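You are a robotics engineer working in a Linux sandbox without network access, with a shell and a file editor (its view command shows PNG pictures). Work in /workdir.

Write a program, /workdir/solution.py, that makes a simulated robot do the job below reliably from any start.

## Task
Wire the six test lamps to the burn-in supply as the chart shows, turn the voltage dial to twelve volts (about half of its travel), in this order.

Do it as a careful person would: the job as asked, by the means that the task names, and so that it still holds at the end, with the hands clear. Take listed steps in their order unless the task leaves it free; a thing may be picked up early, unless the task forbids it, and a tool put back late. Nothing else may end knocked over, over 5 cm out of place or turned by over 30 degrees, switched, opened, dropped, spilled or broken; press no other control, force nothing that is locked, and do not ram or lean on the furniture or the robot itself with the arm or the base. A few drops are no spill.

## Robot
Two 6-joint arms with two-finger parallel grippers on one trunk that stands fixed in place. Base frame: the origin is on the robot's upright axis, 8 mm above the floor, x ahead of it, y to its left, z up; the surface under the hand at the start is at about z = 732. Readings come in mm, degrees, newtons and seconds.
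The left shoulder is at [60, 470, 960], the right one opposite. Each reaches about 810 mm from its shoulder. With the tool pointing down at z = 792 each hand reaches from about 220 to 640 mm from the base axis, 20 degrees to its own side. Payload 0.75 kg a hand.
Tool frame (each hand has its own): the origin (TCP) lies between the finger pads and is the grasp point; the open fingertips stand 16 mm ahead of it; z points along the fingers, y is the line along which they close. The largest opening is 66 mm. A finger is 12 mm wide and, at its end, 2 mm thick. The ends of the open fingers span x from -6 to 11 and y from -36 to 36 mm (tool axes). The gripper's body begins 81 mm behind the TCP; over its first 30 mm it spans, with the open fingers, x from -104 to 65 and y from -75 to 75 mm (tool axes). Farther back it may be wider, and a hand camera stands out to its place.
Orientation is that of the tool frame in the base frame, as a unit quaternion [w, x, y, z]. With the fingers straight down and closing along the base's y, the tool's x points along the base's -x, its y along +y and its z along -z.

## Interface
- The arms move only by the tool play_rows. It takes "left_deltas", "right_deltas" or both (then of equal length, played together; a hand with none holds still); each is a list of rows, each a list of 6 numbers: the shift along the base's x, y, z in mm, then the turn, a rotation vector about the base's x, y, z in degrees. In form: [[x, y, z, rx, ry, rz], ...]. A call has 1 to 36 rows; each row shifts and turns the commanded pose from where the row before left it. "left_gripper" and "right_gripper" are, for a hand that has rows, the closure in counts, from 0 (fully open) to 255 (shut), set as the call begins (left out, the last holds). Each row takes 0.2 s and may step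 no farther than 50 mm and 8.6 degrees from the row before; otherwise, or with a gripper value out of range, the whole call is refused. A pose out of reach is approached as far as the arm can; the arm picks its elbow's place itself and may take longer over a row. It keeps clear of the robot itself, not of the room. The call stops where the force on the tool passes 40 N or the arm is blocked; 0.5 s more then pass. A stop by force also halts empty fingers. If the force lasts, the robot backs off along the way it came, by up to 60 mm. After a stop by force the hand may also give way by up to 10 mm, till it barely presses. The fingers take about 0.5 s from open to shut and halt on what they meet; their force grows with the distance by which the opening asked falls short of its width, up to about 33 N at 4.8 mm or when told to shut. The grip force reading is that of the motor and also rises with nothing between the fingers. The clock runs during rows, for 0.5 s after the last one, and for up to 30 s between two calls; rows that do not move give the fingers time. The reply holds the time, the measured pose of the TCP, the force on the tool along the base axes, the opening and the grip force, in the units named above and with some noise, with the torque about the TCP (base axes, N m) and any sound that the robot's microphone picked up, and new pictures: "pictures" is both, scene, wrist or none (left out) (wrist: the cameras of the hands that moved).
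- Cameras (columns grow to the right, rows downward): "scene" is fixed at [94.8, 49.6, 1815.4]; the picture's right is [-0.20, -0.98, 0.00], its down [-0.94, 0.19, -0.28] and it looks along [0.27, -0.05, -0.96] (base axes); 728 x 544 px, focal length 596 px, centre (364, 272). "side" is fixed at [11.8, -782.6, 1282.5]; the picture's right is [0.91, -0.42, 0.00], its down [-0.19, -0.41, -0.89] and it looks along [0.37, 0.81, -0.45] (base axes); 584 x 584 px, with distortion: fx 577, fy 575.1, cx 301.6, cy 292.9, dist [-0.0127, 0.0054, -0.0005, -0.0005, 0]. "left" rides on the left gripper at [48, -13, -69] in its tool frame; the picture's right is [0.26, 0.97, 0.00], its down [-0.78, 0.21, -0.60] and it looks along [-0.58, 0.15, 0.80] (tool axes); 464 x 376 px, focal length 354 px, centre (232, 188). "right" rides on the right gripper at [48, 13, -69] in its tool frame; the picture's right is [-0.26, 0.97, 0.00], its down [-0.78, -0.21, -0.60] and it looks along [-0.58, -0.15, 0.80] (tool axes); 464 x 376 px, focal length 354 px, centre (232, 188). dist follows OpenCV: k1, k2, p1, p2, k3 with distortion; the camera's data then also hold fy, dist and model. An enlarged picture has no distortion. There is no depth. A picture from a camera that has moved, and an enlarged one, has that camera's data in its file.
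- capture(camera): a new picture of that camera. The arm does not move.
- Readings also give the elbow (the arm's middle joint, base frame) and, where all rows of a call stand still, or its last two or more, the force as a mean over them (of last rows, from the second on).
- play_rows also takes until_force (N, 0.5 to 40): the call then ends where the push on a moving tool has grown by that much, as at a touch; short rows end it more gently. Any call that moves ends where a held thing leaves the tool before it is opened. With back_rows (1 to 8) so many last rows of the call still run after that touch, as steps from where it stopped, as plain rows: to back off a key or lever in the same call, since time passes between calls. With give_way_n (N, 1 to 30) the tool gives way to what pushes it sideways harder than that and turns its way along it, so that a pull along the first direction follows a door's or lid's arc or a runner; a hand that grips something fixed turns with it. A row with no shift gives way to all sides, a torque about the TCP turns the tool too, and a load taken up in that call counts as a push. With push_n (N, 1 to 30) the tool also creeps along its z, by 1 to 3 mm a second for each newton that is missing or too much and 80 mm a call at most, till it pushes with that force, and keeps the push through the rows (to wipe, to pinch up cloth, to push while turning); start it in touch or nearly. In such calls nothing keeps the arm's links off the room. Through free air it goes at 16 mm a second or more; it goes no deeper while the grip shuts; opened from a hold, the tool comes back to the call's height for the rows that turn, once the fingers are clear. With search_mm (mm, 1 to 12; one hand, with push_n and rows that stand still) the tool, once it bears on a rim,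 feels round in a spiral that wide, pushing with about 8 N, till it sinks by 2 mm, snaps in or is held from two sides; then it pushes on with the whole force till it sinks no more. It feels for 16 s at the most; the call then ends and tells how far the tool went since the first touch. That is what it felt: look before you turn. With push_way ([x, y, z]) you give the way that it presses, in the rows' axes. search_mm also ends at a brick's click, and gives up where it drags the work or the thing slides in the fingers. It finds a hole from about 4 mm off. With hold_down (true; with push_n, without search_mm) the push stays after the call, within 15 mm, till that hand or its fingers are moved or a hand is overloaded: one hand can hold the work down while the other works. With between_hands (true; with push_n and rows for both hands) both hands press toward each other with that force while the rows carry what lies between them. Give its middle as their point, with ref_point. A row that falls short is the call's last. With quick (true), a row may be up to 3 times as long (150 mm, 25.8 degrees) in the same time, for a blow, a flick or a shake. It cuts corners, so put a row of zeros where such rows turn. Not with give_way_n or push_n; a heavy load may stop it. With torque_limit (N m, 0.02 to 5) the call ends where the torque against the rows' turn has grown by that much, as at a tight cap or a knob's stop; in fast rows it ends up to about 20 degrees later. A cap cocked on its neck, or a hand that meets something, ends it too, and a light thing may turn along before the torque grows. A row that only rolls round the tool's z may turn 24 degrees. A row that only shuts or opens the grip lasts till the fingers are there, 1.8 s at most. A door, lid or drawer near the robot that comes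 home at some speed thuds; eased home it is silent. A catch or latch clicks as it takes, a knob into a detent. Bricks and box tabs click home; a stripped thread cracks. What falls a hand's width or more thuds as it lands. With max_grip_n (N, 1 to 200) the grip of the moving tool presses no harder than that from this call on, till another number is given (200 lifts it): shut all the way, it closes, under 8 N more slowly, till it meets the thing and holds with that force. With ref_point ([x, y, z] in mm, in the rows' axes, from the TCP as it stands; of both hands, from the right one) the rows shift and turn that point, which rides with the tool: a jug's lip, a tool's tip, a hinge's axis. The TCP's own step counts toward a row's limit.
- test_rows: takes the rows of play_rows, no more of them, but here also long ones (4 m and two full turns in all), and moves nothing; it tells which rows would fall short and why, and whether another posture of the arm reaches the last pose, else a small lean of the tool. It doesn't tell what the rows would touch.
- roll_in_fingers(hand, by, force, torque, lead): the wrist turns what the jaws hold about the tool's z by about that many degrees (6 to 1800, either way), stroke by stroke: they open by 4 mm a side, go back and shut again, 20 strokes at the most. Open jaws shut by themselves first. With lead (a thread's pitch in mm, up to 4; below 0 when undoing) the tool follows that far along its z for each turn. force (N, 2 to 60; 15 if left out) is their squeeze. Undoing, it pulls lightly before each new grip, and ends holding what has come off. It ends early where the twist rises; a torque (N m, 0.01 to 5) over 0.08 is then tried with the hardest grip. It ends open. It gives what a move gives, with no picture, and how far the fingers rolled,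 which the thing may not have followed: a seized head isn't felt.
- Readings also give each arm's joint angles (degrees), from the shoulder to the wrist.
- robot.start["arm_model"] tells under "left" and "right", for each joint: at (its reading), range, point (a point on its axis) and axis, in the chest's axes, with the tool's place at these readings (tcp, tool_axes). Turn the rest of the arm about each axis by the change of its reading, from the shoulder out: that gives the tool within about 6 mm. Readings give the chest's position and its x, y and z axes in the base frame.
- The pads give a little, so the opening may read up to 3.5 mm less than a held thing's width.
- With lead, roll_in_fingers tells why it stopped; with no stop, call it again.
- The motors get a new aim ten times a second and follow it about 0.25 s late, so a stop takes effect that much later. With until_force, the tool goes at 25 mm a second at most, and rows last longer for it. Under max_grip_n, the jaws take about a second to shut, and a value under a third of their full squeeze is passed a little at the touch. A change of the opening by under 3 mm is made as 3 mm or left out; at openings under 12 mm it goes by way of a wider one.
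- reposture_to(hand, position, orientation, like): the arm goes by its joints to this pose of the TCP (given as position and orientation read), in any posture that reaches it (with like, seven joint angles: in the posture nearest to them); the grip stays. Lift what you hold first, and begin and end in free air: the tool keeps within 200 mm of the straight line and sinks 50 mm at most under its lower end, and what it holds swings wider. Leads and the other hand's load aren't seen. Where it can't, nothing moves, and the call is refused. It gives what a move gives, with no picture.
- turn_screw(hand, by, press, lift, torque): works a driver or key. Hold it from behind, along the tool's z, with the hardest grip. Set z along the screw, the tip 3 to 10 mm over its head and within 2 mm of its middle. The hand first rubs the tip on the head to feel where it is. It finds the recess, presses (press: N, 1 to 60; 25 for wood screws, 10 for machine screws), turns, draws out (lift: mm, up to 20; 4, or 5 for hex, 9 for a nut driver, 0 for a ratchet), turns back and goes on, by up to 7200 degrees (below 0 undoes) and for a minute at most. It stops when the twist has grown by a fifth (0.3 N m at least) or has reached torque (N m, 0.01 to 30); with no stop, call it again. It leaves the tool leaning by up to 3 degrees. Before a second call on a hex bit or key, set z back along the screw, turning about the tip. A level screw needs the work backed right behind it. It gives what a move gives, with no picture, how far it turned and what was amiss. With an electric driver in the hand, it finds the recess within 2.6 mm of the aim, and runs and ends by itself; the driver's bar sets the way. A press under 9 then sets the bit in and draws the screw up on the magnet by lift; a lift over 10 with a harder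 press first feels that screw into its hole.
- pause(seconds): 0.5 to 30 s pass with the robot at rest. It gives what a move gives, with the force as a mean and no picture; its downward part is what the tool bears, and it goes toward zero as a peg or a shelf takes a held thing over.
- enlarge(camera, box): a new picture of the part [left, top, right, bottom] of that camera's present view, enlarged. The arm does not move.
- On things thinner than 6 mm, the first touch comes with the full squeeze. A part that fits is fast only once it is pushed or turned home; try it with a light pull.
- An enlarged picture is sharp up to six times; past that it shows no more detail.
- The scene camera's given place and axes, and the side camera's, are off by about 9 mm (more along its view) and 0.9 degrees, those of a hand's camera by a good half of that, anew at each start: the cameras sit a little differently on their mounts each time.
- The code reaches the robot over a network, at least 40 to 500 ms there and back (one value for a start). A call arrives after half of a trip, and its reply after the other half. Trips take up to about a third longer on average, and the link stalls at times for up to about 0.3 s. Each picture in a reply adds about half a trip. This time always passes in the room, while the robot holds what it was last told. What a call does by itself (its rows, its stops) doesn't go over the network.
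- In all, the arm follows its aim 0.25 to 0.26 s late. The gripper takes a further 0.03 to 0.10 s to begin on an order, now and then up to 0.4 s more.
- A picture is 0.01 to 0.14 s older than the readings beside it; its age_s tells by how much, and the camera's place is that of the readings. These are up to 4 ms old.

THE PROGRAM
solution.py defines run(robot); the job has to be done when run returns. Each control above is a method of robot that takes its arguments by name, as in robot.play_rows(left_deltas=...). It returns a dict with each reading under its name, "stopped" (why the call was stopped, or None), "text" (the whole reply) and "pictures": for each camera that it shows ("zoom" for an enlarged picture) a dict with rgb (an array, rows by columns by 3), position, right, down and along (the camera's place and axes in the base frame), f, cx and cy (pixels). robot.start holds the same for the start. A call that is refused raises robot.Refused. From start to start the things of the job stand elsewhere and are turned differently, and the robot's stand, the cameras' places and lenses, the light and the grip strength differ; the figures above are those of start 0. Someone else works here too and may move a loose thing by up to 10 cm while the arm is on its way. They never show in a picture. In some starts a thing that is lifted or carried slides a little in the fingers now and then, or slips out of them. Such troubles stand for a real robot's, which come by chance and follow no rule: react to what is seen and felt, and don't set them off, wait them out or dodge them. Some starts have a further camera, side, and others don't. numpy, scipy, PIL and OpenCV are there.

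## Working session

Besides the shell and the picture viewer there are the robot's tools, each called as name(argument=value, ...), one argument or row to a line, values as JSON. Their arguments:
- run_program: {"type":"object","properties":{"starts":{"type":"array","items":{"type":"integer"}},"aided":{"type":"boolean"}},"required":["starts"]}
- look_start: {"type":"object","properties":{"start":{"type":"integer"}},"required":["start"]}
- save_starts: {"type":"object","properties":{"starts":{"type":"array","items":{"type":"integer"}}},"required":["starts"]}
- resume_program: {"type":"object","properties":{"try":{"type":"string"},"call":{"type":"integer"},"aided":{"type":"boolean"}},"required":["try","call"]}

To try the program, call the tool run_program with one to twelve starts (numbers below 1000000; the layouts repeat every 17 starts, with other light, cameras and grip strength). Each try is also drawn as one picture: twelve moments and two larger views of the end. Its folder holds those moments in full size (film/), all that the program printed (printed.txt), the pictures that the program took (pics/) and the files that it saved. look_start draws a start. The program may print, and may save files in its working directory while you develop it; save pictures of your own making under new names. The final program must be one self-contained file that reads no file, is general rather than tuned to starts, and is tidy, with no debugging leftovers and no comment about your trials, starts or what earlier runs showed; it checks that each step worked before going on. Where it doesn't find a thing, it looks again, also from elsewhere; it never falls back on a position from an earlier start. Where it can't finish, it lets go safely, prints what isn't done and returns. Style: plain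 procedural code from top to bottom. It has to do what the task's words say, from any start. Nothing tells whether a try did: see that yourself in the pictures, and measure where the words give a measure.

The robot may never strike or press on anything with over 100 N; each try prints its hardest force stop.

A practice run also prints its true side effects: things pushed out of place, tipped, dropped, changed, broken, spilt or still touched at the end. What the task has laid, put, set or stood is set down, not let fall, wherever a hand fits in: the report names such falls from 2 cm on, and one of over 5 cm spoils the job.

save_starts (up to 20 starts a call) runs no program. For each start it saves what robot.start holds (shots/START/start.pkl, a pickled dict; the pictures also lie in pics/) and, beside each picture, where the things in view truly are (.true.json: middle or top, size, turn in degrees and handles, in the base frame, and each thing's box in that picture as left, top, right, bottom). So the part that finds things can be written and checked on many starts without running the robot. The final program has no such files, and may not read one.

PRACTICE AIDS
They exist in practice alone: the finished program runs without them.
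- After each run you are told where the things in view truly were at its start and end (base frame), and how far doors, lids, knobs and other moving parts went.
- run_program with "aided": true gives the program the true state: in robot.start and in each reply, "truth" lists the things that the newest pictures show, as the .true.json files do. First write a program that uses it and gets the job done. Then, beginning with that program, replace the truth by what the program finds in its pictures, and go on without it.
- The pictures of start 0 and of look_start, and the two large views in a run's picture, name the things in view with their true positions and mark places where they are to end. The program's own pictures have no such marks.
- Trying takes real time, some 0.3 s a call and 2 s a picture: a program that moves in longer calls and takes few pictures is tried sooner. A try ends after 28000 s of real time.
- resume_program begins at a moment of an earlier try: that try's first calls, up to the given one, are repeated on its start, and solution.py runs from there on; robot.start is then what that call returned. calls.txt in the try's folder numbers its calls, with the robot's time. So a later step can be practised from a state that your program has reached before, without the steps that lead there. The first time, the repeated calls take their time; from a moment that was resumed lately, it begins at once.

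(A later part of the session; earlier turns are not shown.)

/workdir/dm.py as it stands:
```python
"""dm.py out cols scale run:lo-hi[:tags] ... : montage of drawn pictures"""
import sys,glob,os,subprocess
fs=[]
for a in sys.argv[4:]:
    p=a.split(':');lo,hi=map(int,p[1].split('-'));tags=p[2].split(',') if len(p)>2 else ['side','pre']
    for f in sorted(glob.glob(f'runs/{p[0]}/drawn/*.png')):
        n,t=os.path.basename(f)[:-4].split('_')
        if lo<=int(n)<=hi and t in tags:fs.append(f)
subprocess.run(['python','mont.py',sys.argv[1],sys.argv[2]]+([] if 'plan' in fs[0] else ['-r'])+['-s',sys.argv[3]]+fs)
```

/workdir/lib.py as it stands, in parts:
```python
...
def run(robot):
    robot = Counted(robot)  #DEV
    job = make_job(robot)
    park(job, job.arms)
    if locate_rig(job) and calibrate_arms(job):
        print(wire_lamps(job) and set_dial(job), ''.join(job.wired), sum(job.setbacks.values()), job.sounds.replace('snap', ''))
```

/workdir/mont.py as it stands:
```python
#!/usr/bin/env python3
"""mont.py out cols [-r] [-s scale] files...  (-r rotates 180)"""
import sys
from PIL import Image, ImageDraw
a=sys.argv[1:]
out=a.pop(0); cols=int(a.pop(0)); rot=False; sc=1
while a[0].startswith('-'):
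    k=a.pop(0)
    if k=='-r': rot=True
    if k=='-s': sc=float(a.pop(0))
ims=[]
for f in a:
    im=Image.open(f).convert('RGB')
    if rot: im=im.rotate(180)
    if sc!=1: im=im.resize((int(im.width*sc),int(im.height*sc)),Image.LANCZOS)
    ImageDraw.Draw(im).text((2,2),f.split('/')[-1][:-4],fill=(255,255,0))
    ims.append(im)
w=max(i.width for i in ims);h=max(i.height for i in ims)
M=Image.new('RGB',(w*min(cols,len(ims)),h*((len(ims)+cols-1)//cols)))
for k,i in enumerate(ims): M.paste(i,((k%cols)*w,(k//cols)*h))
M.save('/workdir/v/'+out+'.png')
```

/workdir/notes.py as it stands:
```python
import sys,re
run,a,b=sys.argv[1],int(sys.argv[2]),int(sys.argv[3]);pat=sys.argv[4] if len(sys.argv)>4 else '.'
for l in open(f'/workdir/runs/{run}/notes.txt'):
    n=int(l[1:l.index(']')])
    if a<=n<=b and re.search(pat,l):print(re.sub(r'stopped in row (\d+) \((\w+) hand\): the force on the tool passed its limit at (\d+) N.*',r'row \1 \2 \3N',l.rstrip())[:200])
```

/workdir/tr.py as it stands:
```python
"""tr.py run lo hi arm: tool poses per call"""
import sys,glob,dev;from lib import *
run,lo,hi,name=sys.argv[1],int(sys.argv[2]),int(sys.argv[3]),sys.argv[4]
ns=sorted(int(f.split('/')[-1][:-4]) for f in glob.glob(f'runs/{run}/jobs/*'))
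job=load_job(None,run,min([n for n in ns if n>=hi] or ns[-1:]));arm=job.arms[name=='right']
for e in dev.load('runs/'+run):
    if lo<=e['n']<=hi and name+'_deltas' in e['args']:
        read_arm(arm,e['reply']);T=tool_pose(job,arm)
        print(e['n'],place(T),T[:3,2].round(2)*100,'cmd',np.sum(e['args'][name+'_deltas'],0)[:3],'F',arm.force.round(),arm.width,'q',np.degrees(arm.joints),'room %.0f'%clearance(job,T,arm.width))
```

run_program(
  starts=[34,35,36,38,39,41,42,43,44,45,46,47],
)

```text
start 34: the program ran to its end; ended at 1124 s after 689 calls; force stops 0; side effects: none; picture: runs/016_start34/film.png
truly, at the start (base frame, mm): red lead middle [380.0, 93.0, 739.0]; red plug middle [390.0, 344.0, 743.0], turned -97.0 degrees; red plug middle [370.0, -158.0, 743.0], turned -35.0 degrees; yellow lead middle [326.0, -150.0, 740.0]; yellow plug middle [281.0, 96.0, 743.0], turned -5.0 degrees; yellow plug middle [369.0, -397.0, 743.0], turned -101.0 degrees; blue lead middle [432.0, -40.0, 739.0]; blue plug middle [436.0, 212.0, 743.0], turned -75.0 degrees; blue plug middle [426.0, -292.0, 743.0], turned -77.0 degrees; white lead middle [310.0, -115.0, 742.0]; white plug middle [319.0, 133.0, 743.0], turned -84.0 degrees; white plug middle [281.0, -363.0, 743.0], turned 175.0 degrees; green lead middle [335.0, -19.0, 739.0]; green plug middle [284.0, 228.0, 743.0], turned -10.0 degrees; green plug middle [380.0, -266.0, 743.0], turned -48.0 degrees; black lead middle [337.0, -43.0, 740.0]
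truly, at the end (base frame, mm): red lead middle [363.0, 199.0, 755.0]; red plug middle [466.0, 362.0, 781.0], turned -21.0 degrees; red plug middle [462.0, 35.0, 781.0], turned 87.0 degrees; yellow lead middle [358.0, 109.0, 756.0]; yellow plug middle [465.0, 267.0, 782.0], turned -160.0 degrees; yellow plug middle [460.0, -49.0, 781.0], turned 89.0 degrees; blue lead middle [334.0, 125.0, 757.0]; blue plug middle [464.0, 172.0, 781.0], turned -119.0 degrees; blue plug middle [462.0, 77.0, 781.0], turned 155.0 degrees; white lead middle [343.0, -137.0, 756.0]; white plug middle [460.0, -7.0, 781.0], turned 88.0 degrees; white plug middle [457.0, -228.0, 781.0], turned -160.0 degrees; green lead middle [339.0, -253.0, 756.0]; green plug middle [458.0, -133.0, 781.0], turned 36.0 degrees; green plug middle [456.0, -323.0, 781.0], turned 95.0 degrees; black lead middle [357.0, -262.0, 764.0]
True 126543CDBAEF 2 click

start 35: the program ran to its end; ended at 1719 s after 854 calls; force stops 7, the hardest at 44 N; side effects: none; picture: runs/016_start35/film.png
truly, at the start (base frame, mm): red lead middle [461.0, 173.0, 733.0]; red plug middle [439.0, 423.0, 737.0], turned -81.0 degrees; red plug middle [485.0, -77.0, 737.0], turned -88.0 degrees; yellow lead middle [309.0, 9.0, 733.0]; yellow plug middle [308.0, 261.0, 737.0], turned -63.0 degrees; yellow plug middle [310.0, -242.0, 737.0], turned -56.0 degrees; blue lead middle [476.0, 20.0, 734.0]; blue plug middle [473.0, 270.0, 737.0], turned -83.0 degrees; blue plug middle [468.0, -230.0, 737.0], turned -80.0 degrees; white lead middle [352.0, -95.0, 733.0]; white plug middle [342.0, 157.0, 737.0], turned -82.0 degrees; white plug middle [361.0, -347.0, 737.0], turned -49.0 degrees; green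 lead middle [453.0, 110.0, 735.0]; green plug middle [497.0, 340.0, 737.0], turned -31.0 degrees; green plug middle [440.0, -113.0, 737.0], turned -77.0 degrees; black lead middle [397.0, -35.0, 733.0]
truly, at the end (base frame, mm): red lead middle [407.0, 268.0, 754.0]; red plug middle [515.0, 432.0, 775.0], turned 39.0 degrees; red plug middle [504.0, 105.0, 775.0], turned 28.0 degrees; yellow lead middle [399.0, 178.0, 753.0]; yellow plug middle [511.0, 336.0, 775.0], turned 21.0 degrees; yellow plug middle [501.0, 21.0, 775.0], turned 96.0 degrees; blue lead middle [415.0, 182.0, 767.0]; blue plug middle [508.0, 242.0, 775.0], turned -87.0 degrees; blue plug middle [503.0, 146.0, 776.0], turned -65.0 degrees; white lead middle [376.0, -47.0, 751.0]; white plug middle [502.0, 63.0, 775.0], turned -88.0 degrees; white plug middle [495.0, -158.0, 775.0], turned -126.0 degrees; green lead middle [369.0, -161.0, 750.0]; green plug middle [497.0, -63.0, 775.0], turned 4.0 degrees; green plug middle [491.0, -253.0, 775.0], turned -93.0 degrees; black lead middle [393.0, -183.0, 750.0]
True 65431DEFCBA2 8 click

start 36: the program ran to its end; ended at 1776 s after 845 calls; force stops 2, the hardest at 40 N; side effects: none; picture: runs/016_start36/film.png
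truly, at the start (base frame, mm): red lead middle [400.0, 128.0, 737.0]; red plug middle [416.0, 373.0, 740.0], turned 167.0 degrees; red plug middle [367.0, -118.0, 740.0], turned 71.0 degrees; yellow lead middle [287.0, 62.0, 736.0]; yellow plug middle [288.0, 314.0, 740.0], turned -63.0 degrees; yellow plug middle [286.0, -190.0, 740.0], turned -57.0 degrees; blue lead middle [463.0, 4.0, 736.0]; blue plug middle [477.0, 255.0, 740.0], turned -78.0 degrees; blue plug middle [448.0, -248.0, 740.0], turned -78.0 degrees; white lead middle [397.0, -74.0, 737.0]; white plug middle [361.0, 171.0, 740.0], turned -73.0 degrees; white plug middle [394.0, -325.0, 740.0], turned 84.0 degrees; green lead middle [410.0, 75.0, 736.0]; green plug middle [372.0, 320.0, 740.0], turned -43.0 degrees; green plug middle [429.0, -174.0, 740.0], turned -85.0 degrees; black lead middle [352.0, 39.0, 736.0]
truly, at the end (base frame, mm): red lead middle [413.0, 229.0, 753.0]; red plug middle [492.0, 408.0, 778.0], turned -91.0 degrees; red plug middle [485.0, 81.0, 778.0], turned -53.0 degrees; yellow lead middle [382.0, 155.0, 757.0]; yellow plug middle [490.0, 314.0, 779.0], turned -129.0 degrees; yellow plug middle [484.0, -2.0, 778.0], turned 90.0 degrees; blue lead middle [369.0, 207.0, 753.0]; blue plug middle [488.0, 218.0, 778.0], turned -46.0 degrees; blue plug middle [486.0, 123.0, 778.0], turned -140.0 degrees; white lead middle [362.0, -84.0, 754.0]; white plug middle [484.0, 39.0, 778.0], turned 89.0 degrees; white plug middle [479.0, -182.0, 778.0], turned 52.0 degrees; green lead middle [354.0, -187.0, 754.0]; green plug middle [481.0, -87.0, 778.0], turned 29.0 degrees; green plug middle [477.0, -277.0, 779.0], turned -42.0 degrees; black lead middle [378.0, -208.0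, 753.0]
True 126543DEFCBA 0 click

start 38: the program ran to its end; ended at 1959 s after 904 calls; force stops 2, the hardest at 54 N; side effects: none; picture: runs/016_start38/film.png
truly, at the start (base frame, mm): red lead middle [306.0, 64.0, 736.0]; red plug middle [275.0, 313.0, 740.0], turned -79.0 degrees; red plug middle [336.0, -185.0, 740.0], turned -58.0 degrees; yellow lead middle [256.0, -132.0, 736.0]; yellow plug middle [234.0, 119.0, 740.0], turned -58.0 degrees; yellow plug middle [278.0, -383.0, 740.0], turned -52.0 degrees; blue lead middle [390.0, -29.0, 736.0]; blue plug middle [412.0, 222.0, 740.0], turned -91.0 degrees; blue plug middle [368.0, -280.0, 740.0], turned -95.0 degrees; white lead middle [351.0, -101.0, 737.0]; white plug middle [273.0, 131.0, 740.0], turned -80.0 degrees; white plug middle [401.0, -344.0, 740.0], turned 9.0 degrees; green lead middle [368.0, 119.0, 736.0]; green plug middle [350.0, 370.0, 740.0], turned -77.0 degrees; green plug middle [387.0, -132.0, 740.0], turned -85.0 degrees; black lead middle [276.0, -2.0, 736.0]
truly, at the end (base frame, mm): red lead middle [333.0, 243.0, 753.0]; red plug middle [431.0, 411.0, 778.0], turned 79.0 degrees; red plug middle [436.0, 84.0, 778.0], turned -156.0 degrees; yellow lead middle [340.0, 176.0, 756.0]; yellow plug middle [432.0, 316.0, 778.0], turned 89.0 degrees; yellow plug middle [439.0, 1.0, 778.0], turned 90.0 degrees; blue lead middle [319.0, 214.0, 755.0]; blue plug middle [435.0, 221.0, 778.0], turned -10.0 degrees; blue plug middle [435.0, 127.0, 778.0], turned 178.0 degrees; white lead middle [339.0, -110.0, 753.0]; white plug middle [437.0, 42.0, 778.0], turned 88.0 degrees; white plug middle [442.0, -179.0, 778.0], turned -115.0 degrees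; green lead middle [319.0, -158.0, 754.0]; green plug middle [440.0, -83.0, 778.0], turned 4.0 degrees; green plug middle [443.0, -273.0, 778.0], turned -155.0 degrees; black lead middle [339.0, -208.0, 755.0]
True 651234EDFCBA 2 click

start 39: the program ran to its end; ended at 1611 s after 734 calls; force stops 8, the hardest at 47 N; side effects: none; picture: runs/016_start39/film.png
truly, at the start (base frame, mm): red lead middle [328.0, 138.0, 740.0]; red plug middle [336.0, 390.0, 743.0], turned -47.0 degrees; red plug middle [315.0, -113.0, 743.0], turned -102.0 degrees; yellow lead middle [222.0, 18.0, 739.0]; yellow plug middle [259.0, 267.0, 743.0], turned -72.0 degrees; yellow plug middle [184.0, -231.0, 743.0], turned -65.0 degrees; blue lead middle [399.0, 24.0, 739.0]; blue plug middle [426.0, 271.0, 743.0], turned -68.0 degrees; blue plug middle [366.0, -220.0, 743.0], turned -128.0 degrees; white lead middle [267.0, -32.0, 739.0]; white plug middle [289.0, 219.0, 743.0], turned -89.0 degrees; white plug middle [244.0, -283.0, 743.0], turned -56.0 degrees; green lead middle [388.0, 75.0, 740.0]; green plug middle [412.0, 324.0, 743.0], turned -113.0 degrees; green plug middle [403.0, -172.0, 743.0], turned -57.0 degrees; black lead middle [313.0, 42.0, 740.0]
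truly, at the end (base frame, mm): red lead middle [343.0, 265.0, 756.0]; red plug middle [461.0, 423.0, 782.0], turned -179.0 degrees; red plug middle [426.0, 98.0, 782.0], turned 54.0 degrees; yellow lead middle [329.0, 180.0, 758.0]; yellow plug middle [450.0, 328.0, 782.0], turned -104.0 degrees; yellow plug middle [418.0, 14.0, 782.0], turned 92.0 degrees; blue lead middle [440.0, 410.0, 744.0]; blue plug middle [441.0, 617.0, 751.0], turned -77.0 degrees; blue plug middle [441.0, 162.0, 743.0], turned -106.0 degrees; white lead middle [288.0, -44.0, 756.0]; white plug middle [421.0, 56.0, 781.0], turned -29.0 degrees; white plug middle [399.0, -164.0, 782.0], turned 95.0 degrees; green lead middle [288.0, -194.0, 757.0]; green plug middle [408.0, -69.0, 781.0], turned 13.0 degrees; green plug middle [389.0, -258.0, 781.0], turned 168.0 degrees; black lead middle [293.0, -183.0, 758.0]
False 25634DEFBA 10

start 41: the program ran to its end; ended at 1505 s after 711 calls; force stops 0; side effects: none; picture: runs/016_start41/film.png
truly, at the start (base frame, mm): red lead middle [367.0, 87.0, 740.0]; red plug middle [362.0, 338.0, 743.0], turned -103.0 degrees; red plug middle [370.0, -165.0, 743.0], turned 138.0 degrees; yellow lead middle [276.0, -74.0, 740.0]; yellow plug middle [278.0, 178.0, 743.0], turned -64.0 degrees; yellow plug middle [275.0, -325.0, 743.0], turned -57.0 degrees; blue lead middle [413.0, 18.0, 740.0]; blue plug middle [424.0, 269.0, 743.0], turned -21.0 degrees; blue plug middle [402.0, -234.0, 743.0], turned -79.0 degrees; white lead middle [322.0, -100.0, 740.0]; white plug middle [313.0, 151.0, 743.0], turned -81.0 degrees; white plug middle [331.0, -352.0, 743.0], turned -48.0 degrees; green lead middle [396.0, 109.0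, 740.0]; green plug middle [402.0, 361.0, 743.0], turned 56.0 degrees; green plug middle [370.0, -139.0, 754.0], turned 91.0 degrees; black lead middle [345.0, 3.0, 740.0]
truly, at the end (base frame, mm): red lead middle [358.0, 265.0, 756.0]; red plug middle [454.0, 432.0, 782.0], turned 98.0 degrees; red plug middle [466.0, 106.0, 782.0], turned 106.0 degrees; yellow lead middle [358.0, 173.0, 758.0]; yellow plug middle [457.0, 337.0, 782.0], turned 99.0 degrees; yellow plug middle [468.0, 22.0, 782.0], turned 94.0 degrees; blue lead middle [334.0, 187.0, 758.0]; blue plug middle [461.0, 243.0, 782.0], turned 172.0 degrees; blue plug middle [464.0, 148.0, 782.0], turned 149.0 degrees; white lead middle [348.0, -56.0, 757.0]; white plug middle [466.0, 63.0, 782.0], turned 17.0 degrees; white plug middle [474.0, -157.0, 782.0], turned -81.0 degrees; green lead middle [350.0, -169.0, 757.0]; green plug middle [471.0, -62.0, 782.0], turned 19.0 degrees; green plug middle [478.0, -252.0, 782.0], turned 24.0 degrees; black lead middle [374.0, -189.0, 757.0]
True 165234CBDEFA 0 click

start 42: the program ran to its end; ended at 1304 s after 711 calls; force stops 0; side effects: none; picture: runs/016_start42/film.png
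truly, at the start (base frame, mm): red lead middle [351.0, 123.0, 749.0]; red plug middle [324.0, 371.0, 750.0], turned -123.0 degrees; red plug middle [375.0, -126.0, 763.0], turned 2.0 degrees; yellow lead middle [234.0, 23.0, 746.0]; yellow plug middle [229.0, 275.0, 750.0], turned -62.0 degrees; yellow plug middle [240.0, -229.0, 750.0], turned -55.0 degrees; blue lead middle [418.0, 50.0, 746.0]; blue plug middle [420.0, 302.0, 750.0], turned -74.0 degrees; blue plug middle [415.0, -202.0, 750.0], turned -76.0 degrees; white lead middle [270.0, 50.0, 746.0]; white plug middle [258.0, 301.0, 750.0], turned -81.0 degrees; white plug middle [283.0, -202.0, 750.0], turned -48.0 degrees; green lead middle [370.0, 135.0, 746.0]; green plug middle [372.0, 387.0, 750.0], turned -90.0 degrees; green plug middle [367.0, -116.0, 750.0], turned 10.0 degrees; black lead middle [351.0, -18.0, 748.0]
truly, at the end (base frame, mm): red lead middle [335.0, 290.0, 764.0]; red plug middle [428.0, 471.0, 788.0], turned -85.0 degrees; red plug middle [434.0, 144.0, 788.0], turned 100.0 degrees; yellow lead middle [331.0, 215.0, 765.0]; yellow plug middle [431.0, 376.0, 788.0], turned 91.0 degrees; yellow plug middle [437.0, 60.0, 788.0], turned -147.0 degrees; blue lead middle [340.0, 284.0, 761.0]; blue plug middle [432.0, 281.0, 789.0], turned 160.0 degrees; blue plug middle [434.0, 186.0, 788.0], turned -89.0 degrees; white lead middle [316.0, -15.0, 763.0]; white plug middle [436.0, 102.0, 788.0], turned 14.0 degrees; white plug middle [440.0, -119.0, 789.0], turned -43.0 degrees; green lead middle [316.0, -128.0, 763.0]; green plug middle [438.0, -24.0, 788.0], turned 88.0 degrees; green plug middle [443.0, -214.0, 788.0], turned -178.0 degrees; black lead middle [341.0, -149.0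, 765.0]
True 126534CBDEFA 2 click

start 43: the program ran to its end; ended at 1192 s after 618 calls; force stops 0; side effects: none; picture: runs/016_start43/film.png
truly, at the start (base frame, mm): red lead middle [324.0, 14.0, 745.0]; red plug middle [323.0, 265.0, 749.0], turned -104.0 degrees; red plug middle [326.0, -238.0, 749.0], turned -47.0 degrees; yellow lead middle [241.0, -51.0, 745.0]; yellow plug middle [256.0, 200.0, 749.0], turned -67.0 degrees; yellow plug middle [226.0, -302.0, 749.0], turned -60.0 degrees; blue lead middle [421.0, 10.0, 745.0]; blue plug middle [428.0, 262.0, 749.0], turned -75.0 degrees; blue plug middle [414.0, -242.0, 749.0], turned -77.0 degrees; white lead middle [277.0, -155.0, 745.0]; white plug middle [306.0, 95.0, 749.0], turned -104.0 degrees; white plug middle [257.0, -406.0, 749.0], turned 67.0 degrees; green lead middle [375.0, 49.0, 745.0]; green plug middle [368.0, 301.0, 749.0], turned -83.0 degrees; green plug middle [381.0, -203.0, 749.0], turned -50.0 degrees; black lead middle [296.0, -76.0, 745.0]
truly, at the end (base frame, mm): red lead middle [338.0, 195.0, 760.0]; red plug middle [442.0, 353.0, 787.0], turned 85.0 degrees; red plug middle [434.0, 26.0, 787.0], turned 131.0 degrees; yellow lead middle [331.0, 100.0, 763.0]; yellow plug middle [440.0, 257.0, 787.0], turned -14.0 degrees; yellow plug middle [433.0, -58.0, 787.0], turned 175.0 degrees; blue lead middle [338.0, 162.0, 759.0]; blue plug middle [438.0, 163.0, 787.0], turned -91.0 degrees; blue plug middle [436.0, 68.0, 787.0], turned -75.0 degrees; white lead middle [328.0, -165.0, 765.0]; white plug middle [434.0, -17.0, 787.0], turned 86.0 degrees; white plug middle [427.0, -238.0, 788.0], turned -14.0 degrees; green lead middle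 [304.0, -245.0, 762.0]; green plug middle [431.0, -142.0, 787.0], turned 64.0 degrees; green plug middle [425.0, -332.0, 788.0], turned 83.0 degrees; black lead middle [326.0, -257.0, 762.0]
True 651234CBADEF 0 click

start 44: the program ran to its end; ended at 1588 s after 821 calls; force stops 0; side effects: none; picture: runs/016_start44/film.png
truly, at the start (base frame, mm): red lead middle [436.0, 204.0, 742.0]; red plug middle [480.0, 451.0, 746.0], turned -101.0 degrees; red plug middle [393.0, -43.0, 746.0], turned -77.0 degrees; yellow lead middle [317.0, -48.0, 743.0]; yellow plug middle [288.0, 202.0, 746.0], turned 6.0 degrees; yellow plug middle [350.0, -296.0, 746.0], turned -100.0 degrees; blue lead middle [447.0, 60.0, 742.0]; blue plug middle [472.0, 311.0, 746.0], turned -175.0 degrees; blue plug middle [423.0, -190.0, 746.0], turned -82.0 degrees; white lead middle [337.0, 163.0, 743.0]; white plug middle [352.0, 414.0, 746.0], turned 84.0 degrees; white plug middle [339.0, -88.0, 746.0], turned -81.0 degrees; green lead middle [448.0, 170.0, 744.0]; green plug middle [434.0, 414.0, 746.0], turned -19.0 degrees; green plug middle [411.0, -60.0, 746.0], turned -133.0 degrees; black lead middle [331.0, 45.0, 742.0]
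truly, at the end (base frame, mm): red lead middle [392.0, 330.0, 762.0]; red plug middle [497.0, 490.0, 784.0], turned -7.0 degrees; red plug middle [491.0, 163.0, 784.0], turned 139.0 degrees; yellow lead middle [386.0, 240.0, 762.0]; yellow plug middle [495.0, 395.0, 785.0], turned -115.0 degrees; yellow plug middle [489.0, 79.0, 785.0], turned 79.0 degrees; blue lead middle [383.0, 298.0, 759.0]; blue plug middle [493.0, 300.0, 784.0], turned -31.0 degrees; blue plug middle [492.0, 205.0, 784.0], turned -172.0 degrees; white lead middle [389.0, -31.0, 765.0]; white plug middle [489.0, 121.0, 784.0], turned -23.0 degrees; white plug middle [486.0, -100.0, 785.0], turned -45.0 degrees; green lead middle [370.0, -128.0, 759.0]; green plug middle [487.0, -5.0, 784.0], turned 87.0 degrees; green plug middle [484.0, -195.0, 785.0], turned 122.0 degrees; black lead middle [384.0, -122.0, 758.0]
True 612534CBADEF 2 click

start 45: the program ran to its end; ended at 1619 s after 813 calls; force stops 0; side effects: none; picture: runs/016_start45/film.png
truly, at the start (base frame, mm): red lead middle [339.0, 63.0, 745.0]; red plug middle [357.0, 314.0, 748.0], turned 91.0 degrees; red plug middle [354.0, -185.0, 748.0], turned -75.0 degrees; yellow lead middle [305.0, -116.0, 744.0]; yellow plug middle [292.0, 136.0, 748.0], turned -56.0 degrees; yellow plug middle [322.0, -367.0, 748.0], turned 0.0 degrees; blue lead middle [451.0, -39.0, 744.0]; blue plug middle [474.0, 211.0, 748.0], turned -79.0 degrees; blue plug middle [427.0, -290.0, 748.0], turned -81.0 degrees; white lead middle [284.0, -52.0, 745.0]; white plug middle [330.0, 192.0, 748.0], turned 85.0 degrees; white plug middle [261.0, -297.0, 748.0], turned -92.0 degrees; green lead middle [413.0, 13.0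, 744.0]; green plug middle [440.0, 264.0, 748.0], turned -90.0 degrees; green plug middle [385.0, -237.0, 748.0], turned -57.0 degrees; black lead middle [344.0, -9.0, 745.0]
truly, at the end (base frame, mm): red lead middle [385.0, 232.0, 761.0]; red plug middle [502.0, 387.0, 787.0], turned 7.0 degrees; red plug middle [472.0, 62.0, 787.0], turned 82.0 degrees; yellow lead middle [374.0, 141.0, 766.0]; yellow plug middle [494.0, 293.0, 787.0], turned 70.0 degrees; yellow plug middle [465.0, -22.0, 787.0], turned 84.0 degrees; blue lead middle [366.0, 197.0, 761.0]; blue plug middle [484.0, 198.0, 786.0], turned -56.0 degrees; blue plug middle [477.0, 103.0, 786.0], turned -139.0 degrees; white lead middle [338.0, -85.0, 762.0]; white plug middle [469.0, 20.0, 787.0], turned 83.0 degrees; white plug middle [449.0, -200.0, 786.0], turned -177.0 degrees; green lead middle [325.0, -197.0, 759.0]; green plug middle [458.0, -106.0, 786.0], turned -59.0 degrees; green plug middle [441.0, -295.0, 787.0], turned -125.0 degrees; black lead middle [345.0, -215.0, 767.0]
True 654132CDBAEF 0 click

start 46: the program ran to its end; ended at 1758 s after 826 calls; force stops 0; side effects: none; picture: runs/016_start46/film.png
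truly, at the start (base frame, mm): red lead middle [424.0, 152.0, 741.0]; red plug middle [364.0, 395.0, 744.0], turned -174.0 degrees; red plug middle [494.0, -87.0, 746.0], turned 20.0 degrees; yellow lead middle [311.0, -5.0, 741.0]; yellow plug middle [301.0, 247.0, 744.0], turned -61.0 degrees; yellow plug middle [321.0, -256.0, 744.0], turned -54.0 degrees; blue lead middle [472.0, -59.0, 741.0]; blue plug middle [446.0, 188.0, 744.0], turned 119.0 degrees; blue plug middle [472.0, -308.0, 744.0], turned 165.0 degrees; white lead middle [398.0, -79.0, 742.0]; white plug middle [393.0, 160.0, 744.0], turned -130.0 degrees; white plug middle [380.0, -323.0, 744.0], turned -114.0 degrees; green lead middle [476.0, 10.0, 742.0]; green plug middle [475.0, 261.0, 744.0], turned 39.0 degrees; green plug middle [481.0, -240.0, 744.0], turned -89.0 degrees; black lead middle [380.0, 40.0, 741.0]
truly, at the end (base frame, mm): red lead middle [386.0, 244.0, 757.0]; red plug middle [476.0, 416.0, 783.0], turned -176.0 degrees; red plug middle [497.0, 90.0, 783.0], turned -78.0 degrees; yellow lead middle [388.0, 154.0, 762.0]; yellow plug middle [483.0, 322.0, 783.0], turned 40.0 degrees; yellow plug middle [504.0, 7.0, 783.0], turned 96.0 degrees; blue lead middle [371.0, 205.0, 758.0]; blue plug middle [489.0, 227.0, 783.0], turned 8.0 degrees; blue plug middle [496.0, 132.0, 783.0], turned 164.0 degrees; white lead middle [389.0, -82.0, 759.0]; white plug middle [501.0, 48.0, 783.0], turned 93.0 degrees; white plug middle [515.0, -172.0, 784.0], turned -45.0 degrees; green lead middle [394.0, -195.0, 758.0]; green plug middle [510.0, -77.0, 783.0], turned 60.0 degrees; green plug middle [523.0, -267.0, 783.0], turned -78.0 degrees; black lead middle [403.0, -117.0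, 762.0]
False 162543CBADE 10

start 47: the program ran to its end; ended at 1328 s after 638 calls; force stops 6, the hardest at 42 N; side effects: none; picture: runs/016_start47/film.png
truly, at the start (base frame, mm): red lead middle [349.0, 166.0, 751.0]; red plug middle [326.0, 415.0, 754.0], turned -177.0 degrees; red plug middle [361.0, -85.0, 754.0], turned -84.0 degrees; yellow lead middle [254.0, 25.0, 750.0]; yellow plug middle [247.0, 276.0, 754.0], turned -62.0 degrees; yellow plug middle [261.0, -227.0, 754.0], turned -55.0 degrees; blue lead middle [435.0, 42.0, 750.0]; blue plug middle [418.0, 293.0, 754.0], turned 87.0 degrees; blue plug middle [452.0, -209.0, 754.0], turned 111.0 degrees; white lead middle [323.0, -127.0, 750.0]; white plug middle [303.0, 124.0, 754.0], turned -80.0 degrees; white plug middle [343.0, -378.0, 754.0], turned -46.0 degrees; green lead middle [394.0, -37.0, 750.0]; green plug middle [393.0, 214.0, 754.0], turned -80.0 degrees; green plug middle [396.0, -289.0, 754.0], turned 77.0 degrees; black lead middle [358.0, 41.0, 752.0]
truly, at the end (base frame, mm): red lead middle [332.0, 264.0, 767.0]; red plug middle [421.0, 435.0, 793.0], turned 94.0 degrees; red plug middle [444.0, 109.0, 792.0], turned -140.0 degrees; yellow lead middle [335.0, 174.0, 767.0]; yellow plug middle [428.0, 340.0, 792.0], turned 94.0 degrees; yellow plug middle [450.0, 25.0, 792.0], turned 96.0 degrees; blue lead middle [405.0, 425.0, 756.0]; blue plug middle [371.0, 633.0, 761.0], turned -85.0 degrees; blue plug middle [446.0, 182.0, 754.0], turned -177.0 degrees; white lead middle [332.0, -53.0, 767.0]; white plug middle [445.0, 67.0, 792.0], turned 93.0 degrees; white plug middle [461.0, -153.0, 792.0], turned -83.0 degrees; green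 lead middle [351.0, -195.0, 768.0]; green plug middle [455.0, -59.0, 792.0], turned -55.0 degrees; green plug middle [467.0, -249.0, 792.0], turned -113.0 degrees; black lead middle [362.0, -191.0, 768.0]
False 26543DEFBA 10
```

```bash
cd /workdir && python sm.py 016 | cut -c1-190 && python dm.py p0 2 0.6 016_start39:0-420:plan
```

```text
== 016_start34
[125] yelBl> (-174,472,90) t20 r0 X FAILED look
[131] yelBl> (-174,472,90) t25 r0 X FAILED look
[216] blaFr> (-188,-417,-97) t20 r0 s72(1,-1,-1) re4r* b76,59(z4 p3) at(-0,0,1) w11.9
== 016_start35
[168] survey  missing 1 9
[200] survey  missing 1 9
[311] bla5r (-122,-87,88) t45 r0 s63(-1,1,0) b68,76(z6 p3) at(1,-1,-0) w12.0 |c3 r8 e68 m65(2,0,p-2)~~ X X S40
[426] blu1l (-70,84,-89) t15 r7 s79(1,0,0) b81,88(z7 p2) at(3,-2,6) w7.3 FAILED pick
[445] blu1l* (-66,83,-85) t15 r14 s79(1,-0,0) b81,90(z7 p3) at(0,-1,0) w11.8
[502] red2l (-51,91,-67) t15 r0 s88(1,0,0) b91,79(z6 p1) X FAILED pick
[515] red2l (-51,91,-67) t15 r0 s88(0,-0,0) b91,82(z6 p0) X FAILED pick
[529] red2l (-51,92,-68) t20 r7 s88(1,-0,0) b91,80(z5 p1) X FAILED pick
[543] red2l (-50,91,-69) t15 r0 s88(0,-0,0) b90,74(z6 p1) X FAILED pick
[556] red2l (-50,91,-68) t15 r0 s88(0,-0,0) b89,74(z6 p1) X FAILED pick
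[569] red2l (-50,91,-68) t20 r7 s88(0,0,0) b92,73(z6 p4) X FAILED pick
== 016_start36
[117] survey  missing 1 9
[237] survey  missing 1 9
[269] survey  missing 1 9
[325] survey  missing 1 9
[529] whi3r (-158,-533,-81) t25 r0 s80(-1,4,0) b81,94(z7 p1) at(1,-0,-0) w12.0 |c15 r16 e53 m74(-10,-4,p3)~~~~~~ X X |c18 r24 e62 m94(7,2,p9) S14
== 016_start38
[51] yelBl> (-219,103,97) t20 r28 s84(-2,1,3) b89,90(z9 p-1) at(0,-0,1) X w11.9 stray 13.70 FAILED pick
[487] blu1l (-148,27,-101) t20 r0 s60(2,1,0) b58,87(z8 p1) at(3,-5,7) X w16.3 stray 16.40 FAILED pick
== 016_start39
[63] gre6l* (-52,286,91) t10 r-14 s88(-0,1,0) b87,96(z6 p-0) at(-1,0,2) w12.0
[227] blaFr> (-123,-366,-91) t15 r0 s67(0,-5,6) re11r* b70,59(z5 p7) at(-1,-1,1) w12.0
[265] blaFr> (-58,-368,-84) t10 r7 s68(-1,-5,5) re5r* b70,70(z5 p-12) at(2,3,2) w11.8
[473] bluCl (-43,583,89) t15 r0 s81(-1,2,6) re4l X FAILED look
[481] bluCl (-43,583,89) t25 r0 s81(-1,2,6) re7l X FAILED look
[489] bluCl (-43,583,89) t15 r0 s81(-1,2,6) re5l X FAILED look
[603] bluCl (-43,583,89) t15 r0 s80(-2,-4,0) re4l b81,26(z9 p6) at(-0,-0,-0) w0.0 FAILED pick
[619] blu1l* (-10,131,-85) t10 r35 s83(0,-1,0) b84,89(z7 p0) at(0,-0,1) w3.2 X FAILED pick
[707] bluCl (-52,583,95) t15 r0 s80(-2,5,10) re3l X FAILED look
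[715] bluCl (-52,582,94) t15 r0 s80(-2,2,6) re9l X FAILED look
[723] bluCl (-52,582,95) t30 r0 s80(-1,5,10) re5l X FAILED look
[731] bluCl (-52,582,94) t20 r0 s80(-1,5,10) re2l X FAILED look
== 016_start41
[40] survey  missing 1 9
[72] survey  missing 1 9
[103] survey  missing 1 9
[103] greEr> (-114,-181,-102) t10 r0 s84(-1,-2,9) re12r* b90,84(z18 p-2) at(-0,0,0) w11.8
== 016_start42
[147] red2r* (-31,-204,-60) t20 r14 s89(-0,2,0) b88,94(z7 p5) at(1,2,3) w12.0
[645] redAl (-108,304,88) t10 r0 s79(1,-1,0) b76,77(z7 p0) at(0,0,0) w0.0 FAILED pick
== 016_start43
== 016_start44
[28] yelBl> (-220,103,98) t10 r0 s84(-5,0,0) re3l* b88,96(z5 p-1) at(-0,0,-1) w11.8
[52] whiDr> (-156,-184,-105) t15 r-7 s80(4,2,0) re7r* b81,96(z7 p1) at(-0,1,0) w12.0
[76] yelBl> (-115,428,87) t20 r0 s80(-13,-1,5) re1l* b90,96(z7 p-1) at(1,-0,-0) w11.8
[100] whiDr> (-137,-459,-90) t20 r0 s65(10,-0,0) re0r* b74,95(z6 p2) at(-0,-1,-0) w11.8
[123] blaFr> (-198,-302,-71) t20 r0 s63(5,-4,0) re0r* b67,77(z6 p-0) at(-0,1,0) w11.8
[146] gre6l* (-79,324,77) t20 r0 s75(-9,-6,0) re1l* b83,92(z6 p-0) at(0,-0,1) w11.8
[169] bluCl> (-39,218,86) t10 r-21 s74(-7,-4,0) re17l* b80,90(z6 p1) at(-0,-0,0) w12.0
[192] greEr> (-84,-88,-90) t10 r28 s84(4,1,0) re31r* b88,92(z6 p-0) at(1,2,2) w14.0
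[225] redAl> (-34,362,83) t20 r-21 s79(-11,-1,4) re12l* b84,91(z6 p6) at(2,-1,2) w12.0
[249] greEr> (-66,-395,-90) t20 r7 s77(8,1,0) re3r* b86,94(z6 p-1) at(-1,1,1) w12.0
[353] redAl> (-115,502,96) t20 r0 s75(-14,-0,4) re6l* b85,89(z7 p6) at(-0,0,-0) w11.8
[420] bla5l* (-154,-46,95) t10 r0 s53(-4,-1,0) re23l* b48,49(z7 p4) at(1,-1,2) w0.0 FAILED pick
== 016_start45
[75] blaFr> (-146,-273,-97) t25 r-7 s52(-3,-0,4) re15r* b55,49(z8 p4) at(-0,-0,0) w12.0
== 016_start46
[647] blaFr (-250,-547,-85) t15 r-7 s15(-9,-10,0) FAILED look
[662] blaFr (-250,-259,93) t15 r7 s18(3,9,0) FAILED look
[677] blaFr (-250,-551,-85) t15 r-7 s15(-8,-10,0) FAILED look
[734] blaFr (-250,-537,-88) t25 r0 s16(-7,-11,0) FAILED look
[749] blaFr (-250,-555,-84) t15 r-7 s12(-3,-10,0) FAILED look
[764] blaFr (-250,-553,-85) t15 r-7 s16(4,-5,0) FAILED look
[779] blaFr (-250,-546,-86) t30 r0 s17(2,-5,0) FAILED look
[794] blaFr (-250,-549,-85) t20 r0 s15(-8,-10,0) FAILED look
[809] blaFr (-250,-544,-86) t20 r0 s17(-5,-10,0) FAILED look
[824] blaFr (-250,-552,-85) t30 r0 s16(4,-5,0) FAILED look
== 016_start47
[107] blaFr> (-48,-247,-70) t20 r14 s68(-3,-6,5) re3r* b72,71(z5 p-10) at(0,2,2) w11.8
[327] whi3r (-151,-29,88) t45 r0 s77(1,0,0) b76,95(z7 p3) at(0,0,-0) w11.8 |c8 r16 e61 m93(-0,-1,p-0) X S37
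[404] bluCl (-32,587,110) t10 r0 s78(-0,3,4) re7l b80,75(z12 p22) re9l X FAILED look
[414] bluCl (-32,587,110) t15 r0 s78(-0,3,5) re12l b85,70(z12 p24) re13l X FAILED look
[424] bluCl (-32,587,110) t15 r0 s78(-2,-1,0) re7l b84,26(z9 p7) at(0,1,-1) w0.0 FAILED pick
[587] bluCl (-50,596,124) t15 r0 s75(-3,3,4) re11l X FAILED look
[595] bluCl (-50,596,124) t15 r0 s75(-2,3,4) re10l X FAILED look
[603] bluCl (-50,595,123) t15 r0 s75(-2,3,4) re12l X FAILED look
[611] bluCl (-50,595,123) t25 r0 s75(-2,3,4) re17l X FAILED look
[619] bluCl (-50,595,123) t20 r0 s75(-3,3,4) re11l X FAILED look
[627] bluCl (-50,596,124) t20 r0 s75(-3,3,4) re19l X FAILED look
[635] bluCl (-50,596,124) t20 r0 s75(-3,3,4) re15l X FAILED look
```

View /workdir/v/p0.png

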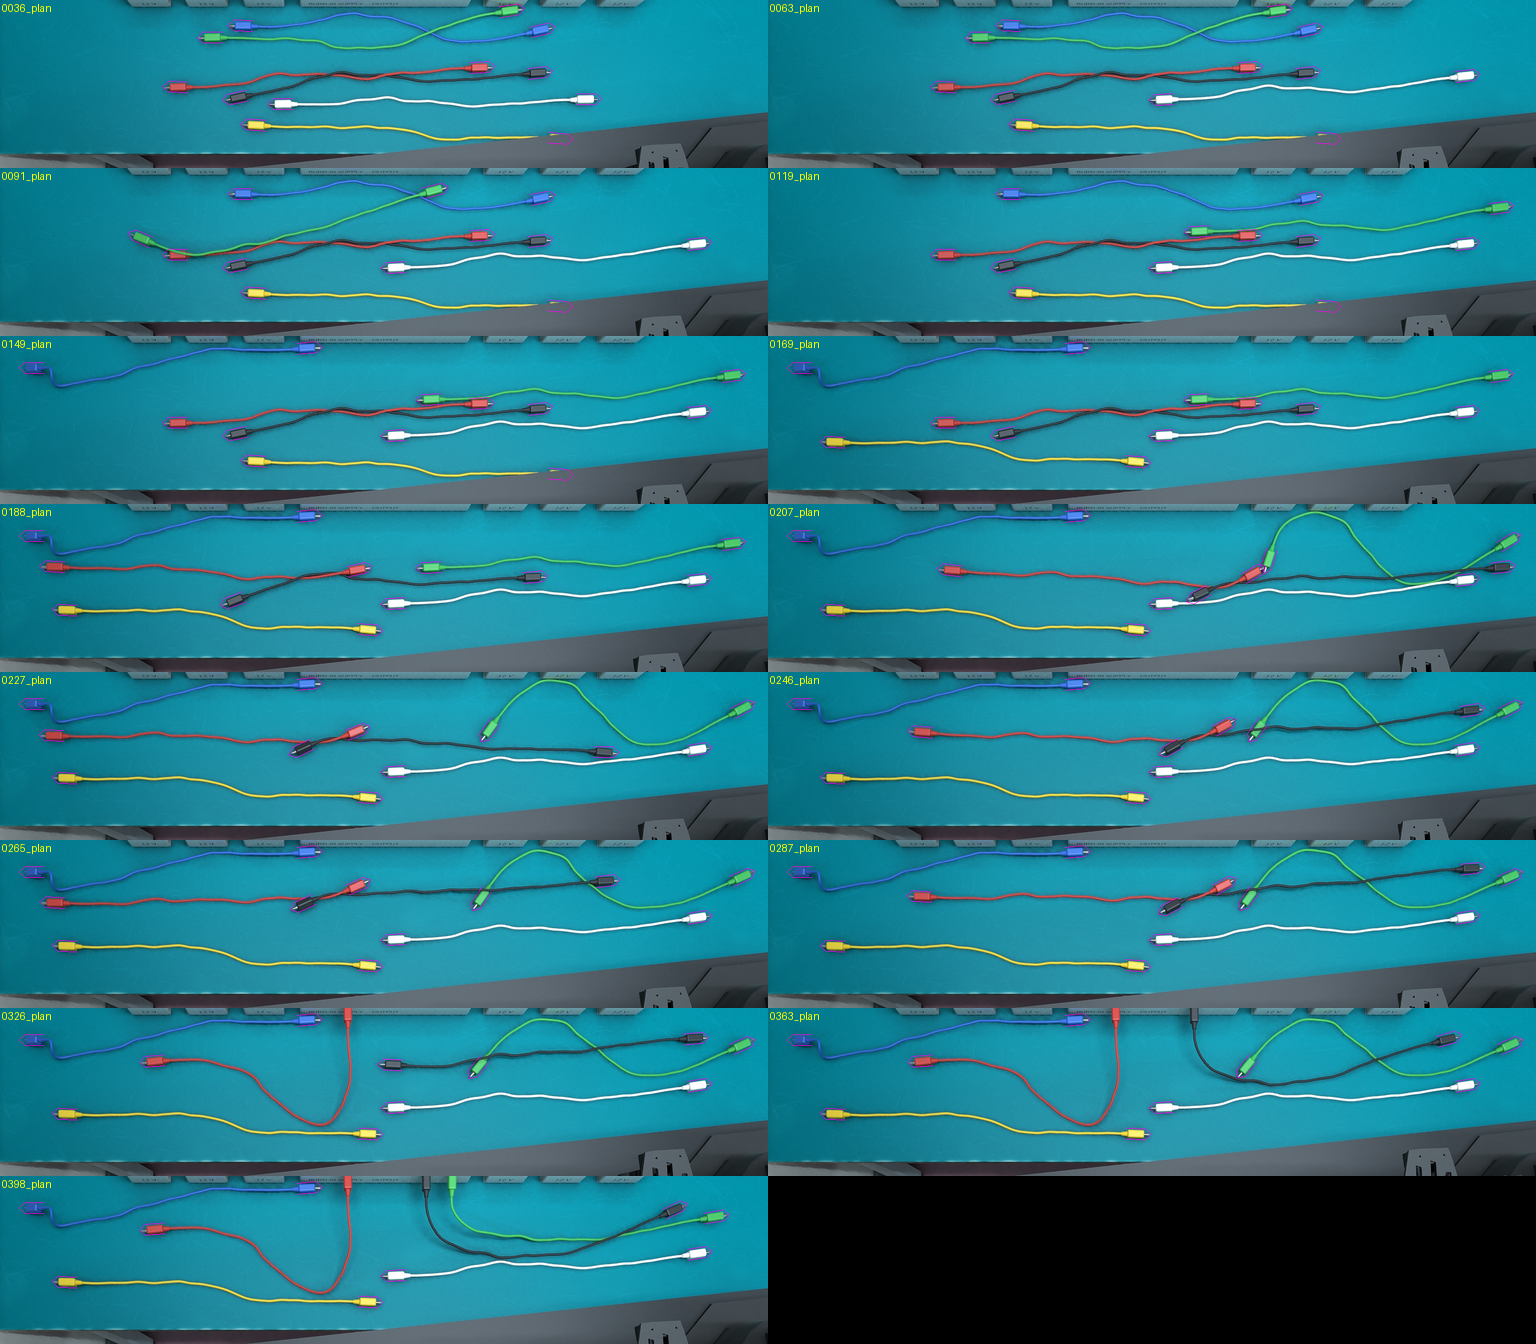

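```bash
cd /workdir && python notes.py 016_start39 119 140 'PLAN|both|at |width|repl'; python tr.py 016_start39 128 135 left; echo; python notes.py 016_start39 473 480;  python tr.py 016_start39 473 478 left; python notes.py 016_start34 125 128 STOP; python tr.py 016_start34 120 128 left; python notes.py 016_start35 502 512 STOP; python tr.py 016_start35 502 510 left; python notes.py 016_start44 0 30 'scene|cal|bench|fing'
```

```text
[119] PLAN blue C left [-32.8 235.2 6.5 89.1] tilt 10.00 [-4.2 0. -4.4] roll -35 [-45. 580. 6.5 90.3] draw
[124] both [83. 90.] [-0.1 -0.8 -0.8 -0.3 0.6 -2.8] 5.67 1
[128] at [ 1.1 -0.9 2. -1. 0.1 -0.9] 23.20
[129] width 14.00
128 [-28.8 229.8   8.1] [ 57.  14. -81.] cmd [ 1.5 -0.1 -2.8] F [-12.   2.  15.] 23.2 q [-41.   41.  112.8  88.3  27.8 146. ] room 18
129 [-27.4 229.4   8.4] [ 57.  14. -81.] cmd [0. 0. 0.] F [-8.  3. 10.] 14.0 q [-40.9  41.1 112.5  87.8  27.7 146.5] room 20
130 [-71.9 230.8  80.4] [ 57.  14. -81.] cmd [-43.5   3.8  82.7] F [ 7. -6. -7.] 12.0 q [-45.6  24.3 120.5  68.6  32.1 163.4] room 64
131 [-75.  457.8  79.3] [  9.  34. -94.] cmd [ 26.1 216.4 -10. ] F [-10.   1.   2.] 12.0 q [ -8.3  25.1 111.7  30.6  45.1   2.9] room 27
132 [-47.4 570.   22. ] [ -2.  13. -99.] cmd [ 39.3 112.2 -55. ] F [-9. -2.  4.] 11.8 q [ 15.2  41.4  94.6  11.4  44.9 -83.3] room 73
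133 [-44.7 574.8  11.2] [  0.  15. -99.] cmd [ -3.1   4.6 -17.6] F [ 2. -1. 10.] 11.6 q [ 15.3  42.9  94.9  13.1  42.  -84.3] room 62
134 [-44.6 574.9  11. ] [  0.  15. -99.] cmd [5.8 0.2 8.6] F [-2. -2.  4.] 11.6 q [ 15.3  42.9  94.8  13.1  42.  -84.2] room 62
135 [-44.6 575.   11. ] [  0.  15. -99.] cmd [0. 0. 0.] F [-4. -1.  1.] 22.6 q [ 15.3  42.9  94.8  13.1  42.  -84.2] room 62

[473] survey 25634 missing 0 3
[473] ranks blue1:inf/200 blueC:1/400
[473] PLAN blue C left [-43.2 583.3 6.5 89.1] tilt 15.00 [-3.9 0. -4. ] roll 0 None
[475] rig left 0 0 [0. 0. 0.] [8. 8. 8.]
[475] side [77.9 81.1 78.9 53.5 14.7] [-1. 1.5 5.9 -5.4 29.2 -9.1]
[475] replan 3.78 left tilt 15.00 [-4.3 0. -2.8] roll 0 None
[476] STOPPED row 13 left 42N
[476] FAILED look
474 [-92.6 582.1  77.9] [ 33. -10. -94.] cmd [ 373.1  448.2 -255. ] F [1. 2. 5.] 66.0 q [ 31.9  25.4 111.  -28.   37.6  69.4] room 100
476 [-73.1 561.3  81.6] [  8. -23. -97.] cmd [ 53.6   8.9 -31.3] F [6. 2. 0.] 29.0 q [ 26.7  33.4  95.4 -16.   57.9  -2.9] room 100
477 [-422.5   92.6  308.2] [  -2.   -4. -100.] cmd [-394.2 -432.9  222. ] F [ 1.  8. -6.] 29.0 q [-94.9  -0.5  91.5  -0.5  89.   -4.9] room 100
[126] STOPPED stopped in row 9 (left hand): the arm was blocked; the commanded pose is now the measured one
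121 [-459.   199.3  311.7] [  -6.   -1. -100.] cmd [-1.1  3.3 16. ] F [ 1.  0. -6.] 22.9 q [-95.9  -0.3  90.9   0.2  89.1  -5.8] room 100
126 [-358.1  346.3  213.8] [  -3.   -0. -100.] cmd [ 190.8  277.  -241.8] F [ 4.  7. -6.] 65.6 q [-64.9 -23.6 128.1   1.8  76.5 -17.9] room 100
127 [-457.4  193.6  303. ] [  -6.    1. -100.] cmd [-106.4 -156.    90.7] F [ 2.  8. -6.] 65.6 q [-95.7   1.5  90.8   0.3  88.5  -5. ] room 100
[507] STOPPED row 3 left 40N
503 [-87.6  95.2  58.8] [ 33.  -8. -94.] cmd [ 403.   -16.6 -264.3] F [ 1. -2.  5.] 65.8 q [-44.6  43.   86.4  16.   36.7 -41.6] room 34
505 [-57.6  99.2  39.6] [  8. -24. -97.] cmd [ 35.1  -3.7 -15.6] F [-12.   8.   6.] 28.3 q [-34.7  50.9  74.3 -14.4  46.2  40. ] room -3
507 [-53.1  97.3  34.4] [ 10. -24. -96.] cmd [  2.9  -5.5 -18.1] F [-21.  16.  21.] 22.4 q [-34.8  51.9  73.6 -14.   45.2  40.3] room -1
508 [-53.2  97.3  34.6] [ 10. -24. -96.] cmd [0. 0. 0.] F [-5.  3.  7.] 22.4 q [-34.8  51.9  73.6 -14.   45.2  40.2] room -1
509 [-55.5  96.3  35.3] [  9. -24. -97.] cmd [0. 0. 0.] F [-4.  2.  6.] 27.4 q [-34.9  51.8  73.7 -14.2  45.6  40. ] room -1
510 [-66.6 102.7  75.7] [ 10. -24. -97.] cmd [-15.3   5.8  52.3] F [12. -8. -5.] 28.3 q [-35.3  45.1  77.2 -12.7  48.1  38.3] room 24
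[5] scene 1.08 278 284 2.85
[7] cal left 216 216 [-21.1 -2.5 20.5 -3. 0.6 1.4]
[8] cal right 192 194 [-10.8 -3. 4.8 -3.2 -2. -1.5]
[10] cal left 127 127 [-1.4 0.4 0.8 -0.3 -0.4 0.1]
[11] cal right 118 118 [-0.1 1.2 0.2 0.3 -0.1 0.1]
[13] cal left 210 210 [-0.9 2.9 -0.6 0. 0. 0.3]
[14] cal right 188 189 [ 2.9 2.3 1.1 -0. -0.1 0.2]
[16] cal left 80 80 [-0.4 1.2 -0.3 -0.2 -0.3 -0.1]
[17] cal right 86 86 [ 0.1 -0.3 0.8 0.1 -0.5 -0.1]
[19] cal left 192 192 [-0.2 0.3 0.3 0. 0.1 0.1]
[20] cal right 136 136 [-1.8 0.7 -1.5 -0.3 -0.7 0. ]
[22] cal left 93 93 [-0.3 -5.4 -3.2 0.7 -0.9 1.7]
[23] cal right 79 79 [ 0.6 -1.6 -6.7 0. -2. 0.5]
[23] fingers 76 [-0.3 -0.3 1.1 -0.3 0.4 -0.2]
[23] fingers 74 [ 0.6 -0. 2.4 0.2 -0. -0.1]
[23] bench [504.7 92. 741.4 -1.8] [([ 0.1, -0.1, -0.2, -2.8, -1.3, -0.4]), ([-0.2, -0.1, -1. , -2.8, 2.6, 1.5])]
```

```bash
cd /workdir && ls runs/016_start39/film | head -20; python - <<'E'
import glob,subprocess
fs=[]
for s in (34,35,36,38,39,41,42,43,44,45,46,47):
    f=glob.glob(f'runs/016_start{s}/pics/000_side.png')
    fs+=f
print(fs)
subprocess.run(['python','mont.py','a','4','-s','0.7']+fs[:8])
E
python mont.py b 2 runs/016_start39/pics/002_scene.png runs/016_start47/pics/002_scene.png
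```

```text
00_0s.png
01_80s.png
02_175s.png
03_334s.png
04_552s.png
05_674s.png
06_814s.png
07_1015s.png
08_1218s.png
09_1371s.png
10_1536s.png
11_1611s.png
['runs/016_start34/pics/000_side.png', 'runs/016_start35/pics/000_side.png', 'runs/016_start36/pics/000_side.png', 'runs/016_start38/pics/000_side.png', 'runs/016_start39/pics/000_side.png', 'runs/016_start41/pics/000_side.png', 'runs/016_start42/pics/000_side.png', 'runs/016_start43/pics/000_side.png', 'runs/016_start44/pics/000_side.png', 'runs/016_start45/pics/000_side.png', 'runs/016_start46/pics/000_side.png', 'runs/016_start47/pics/000_side.png']
```

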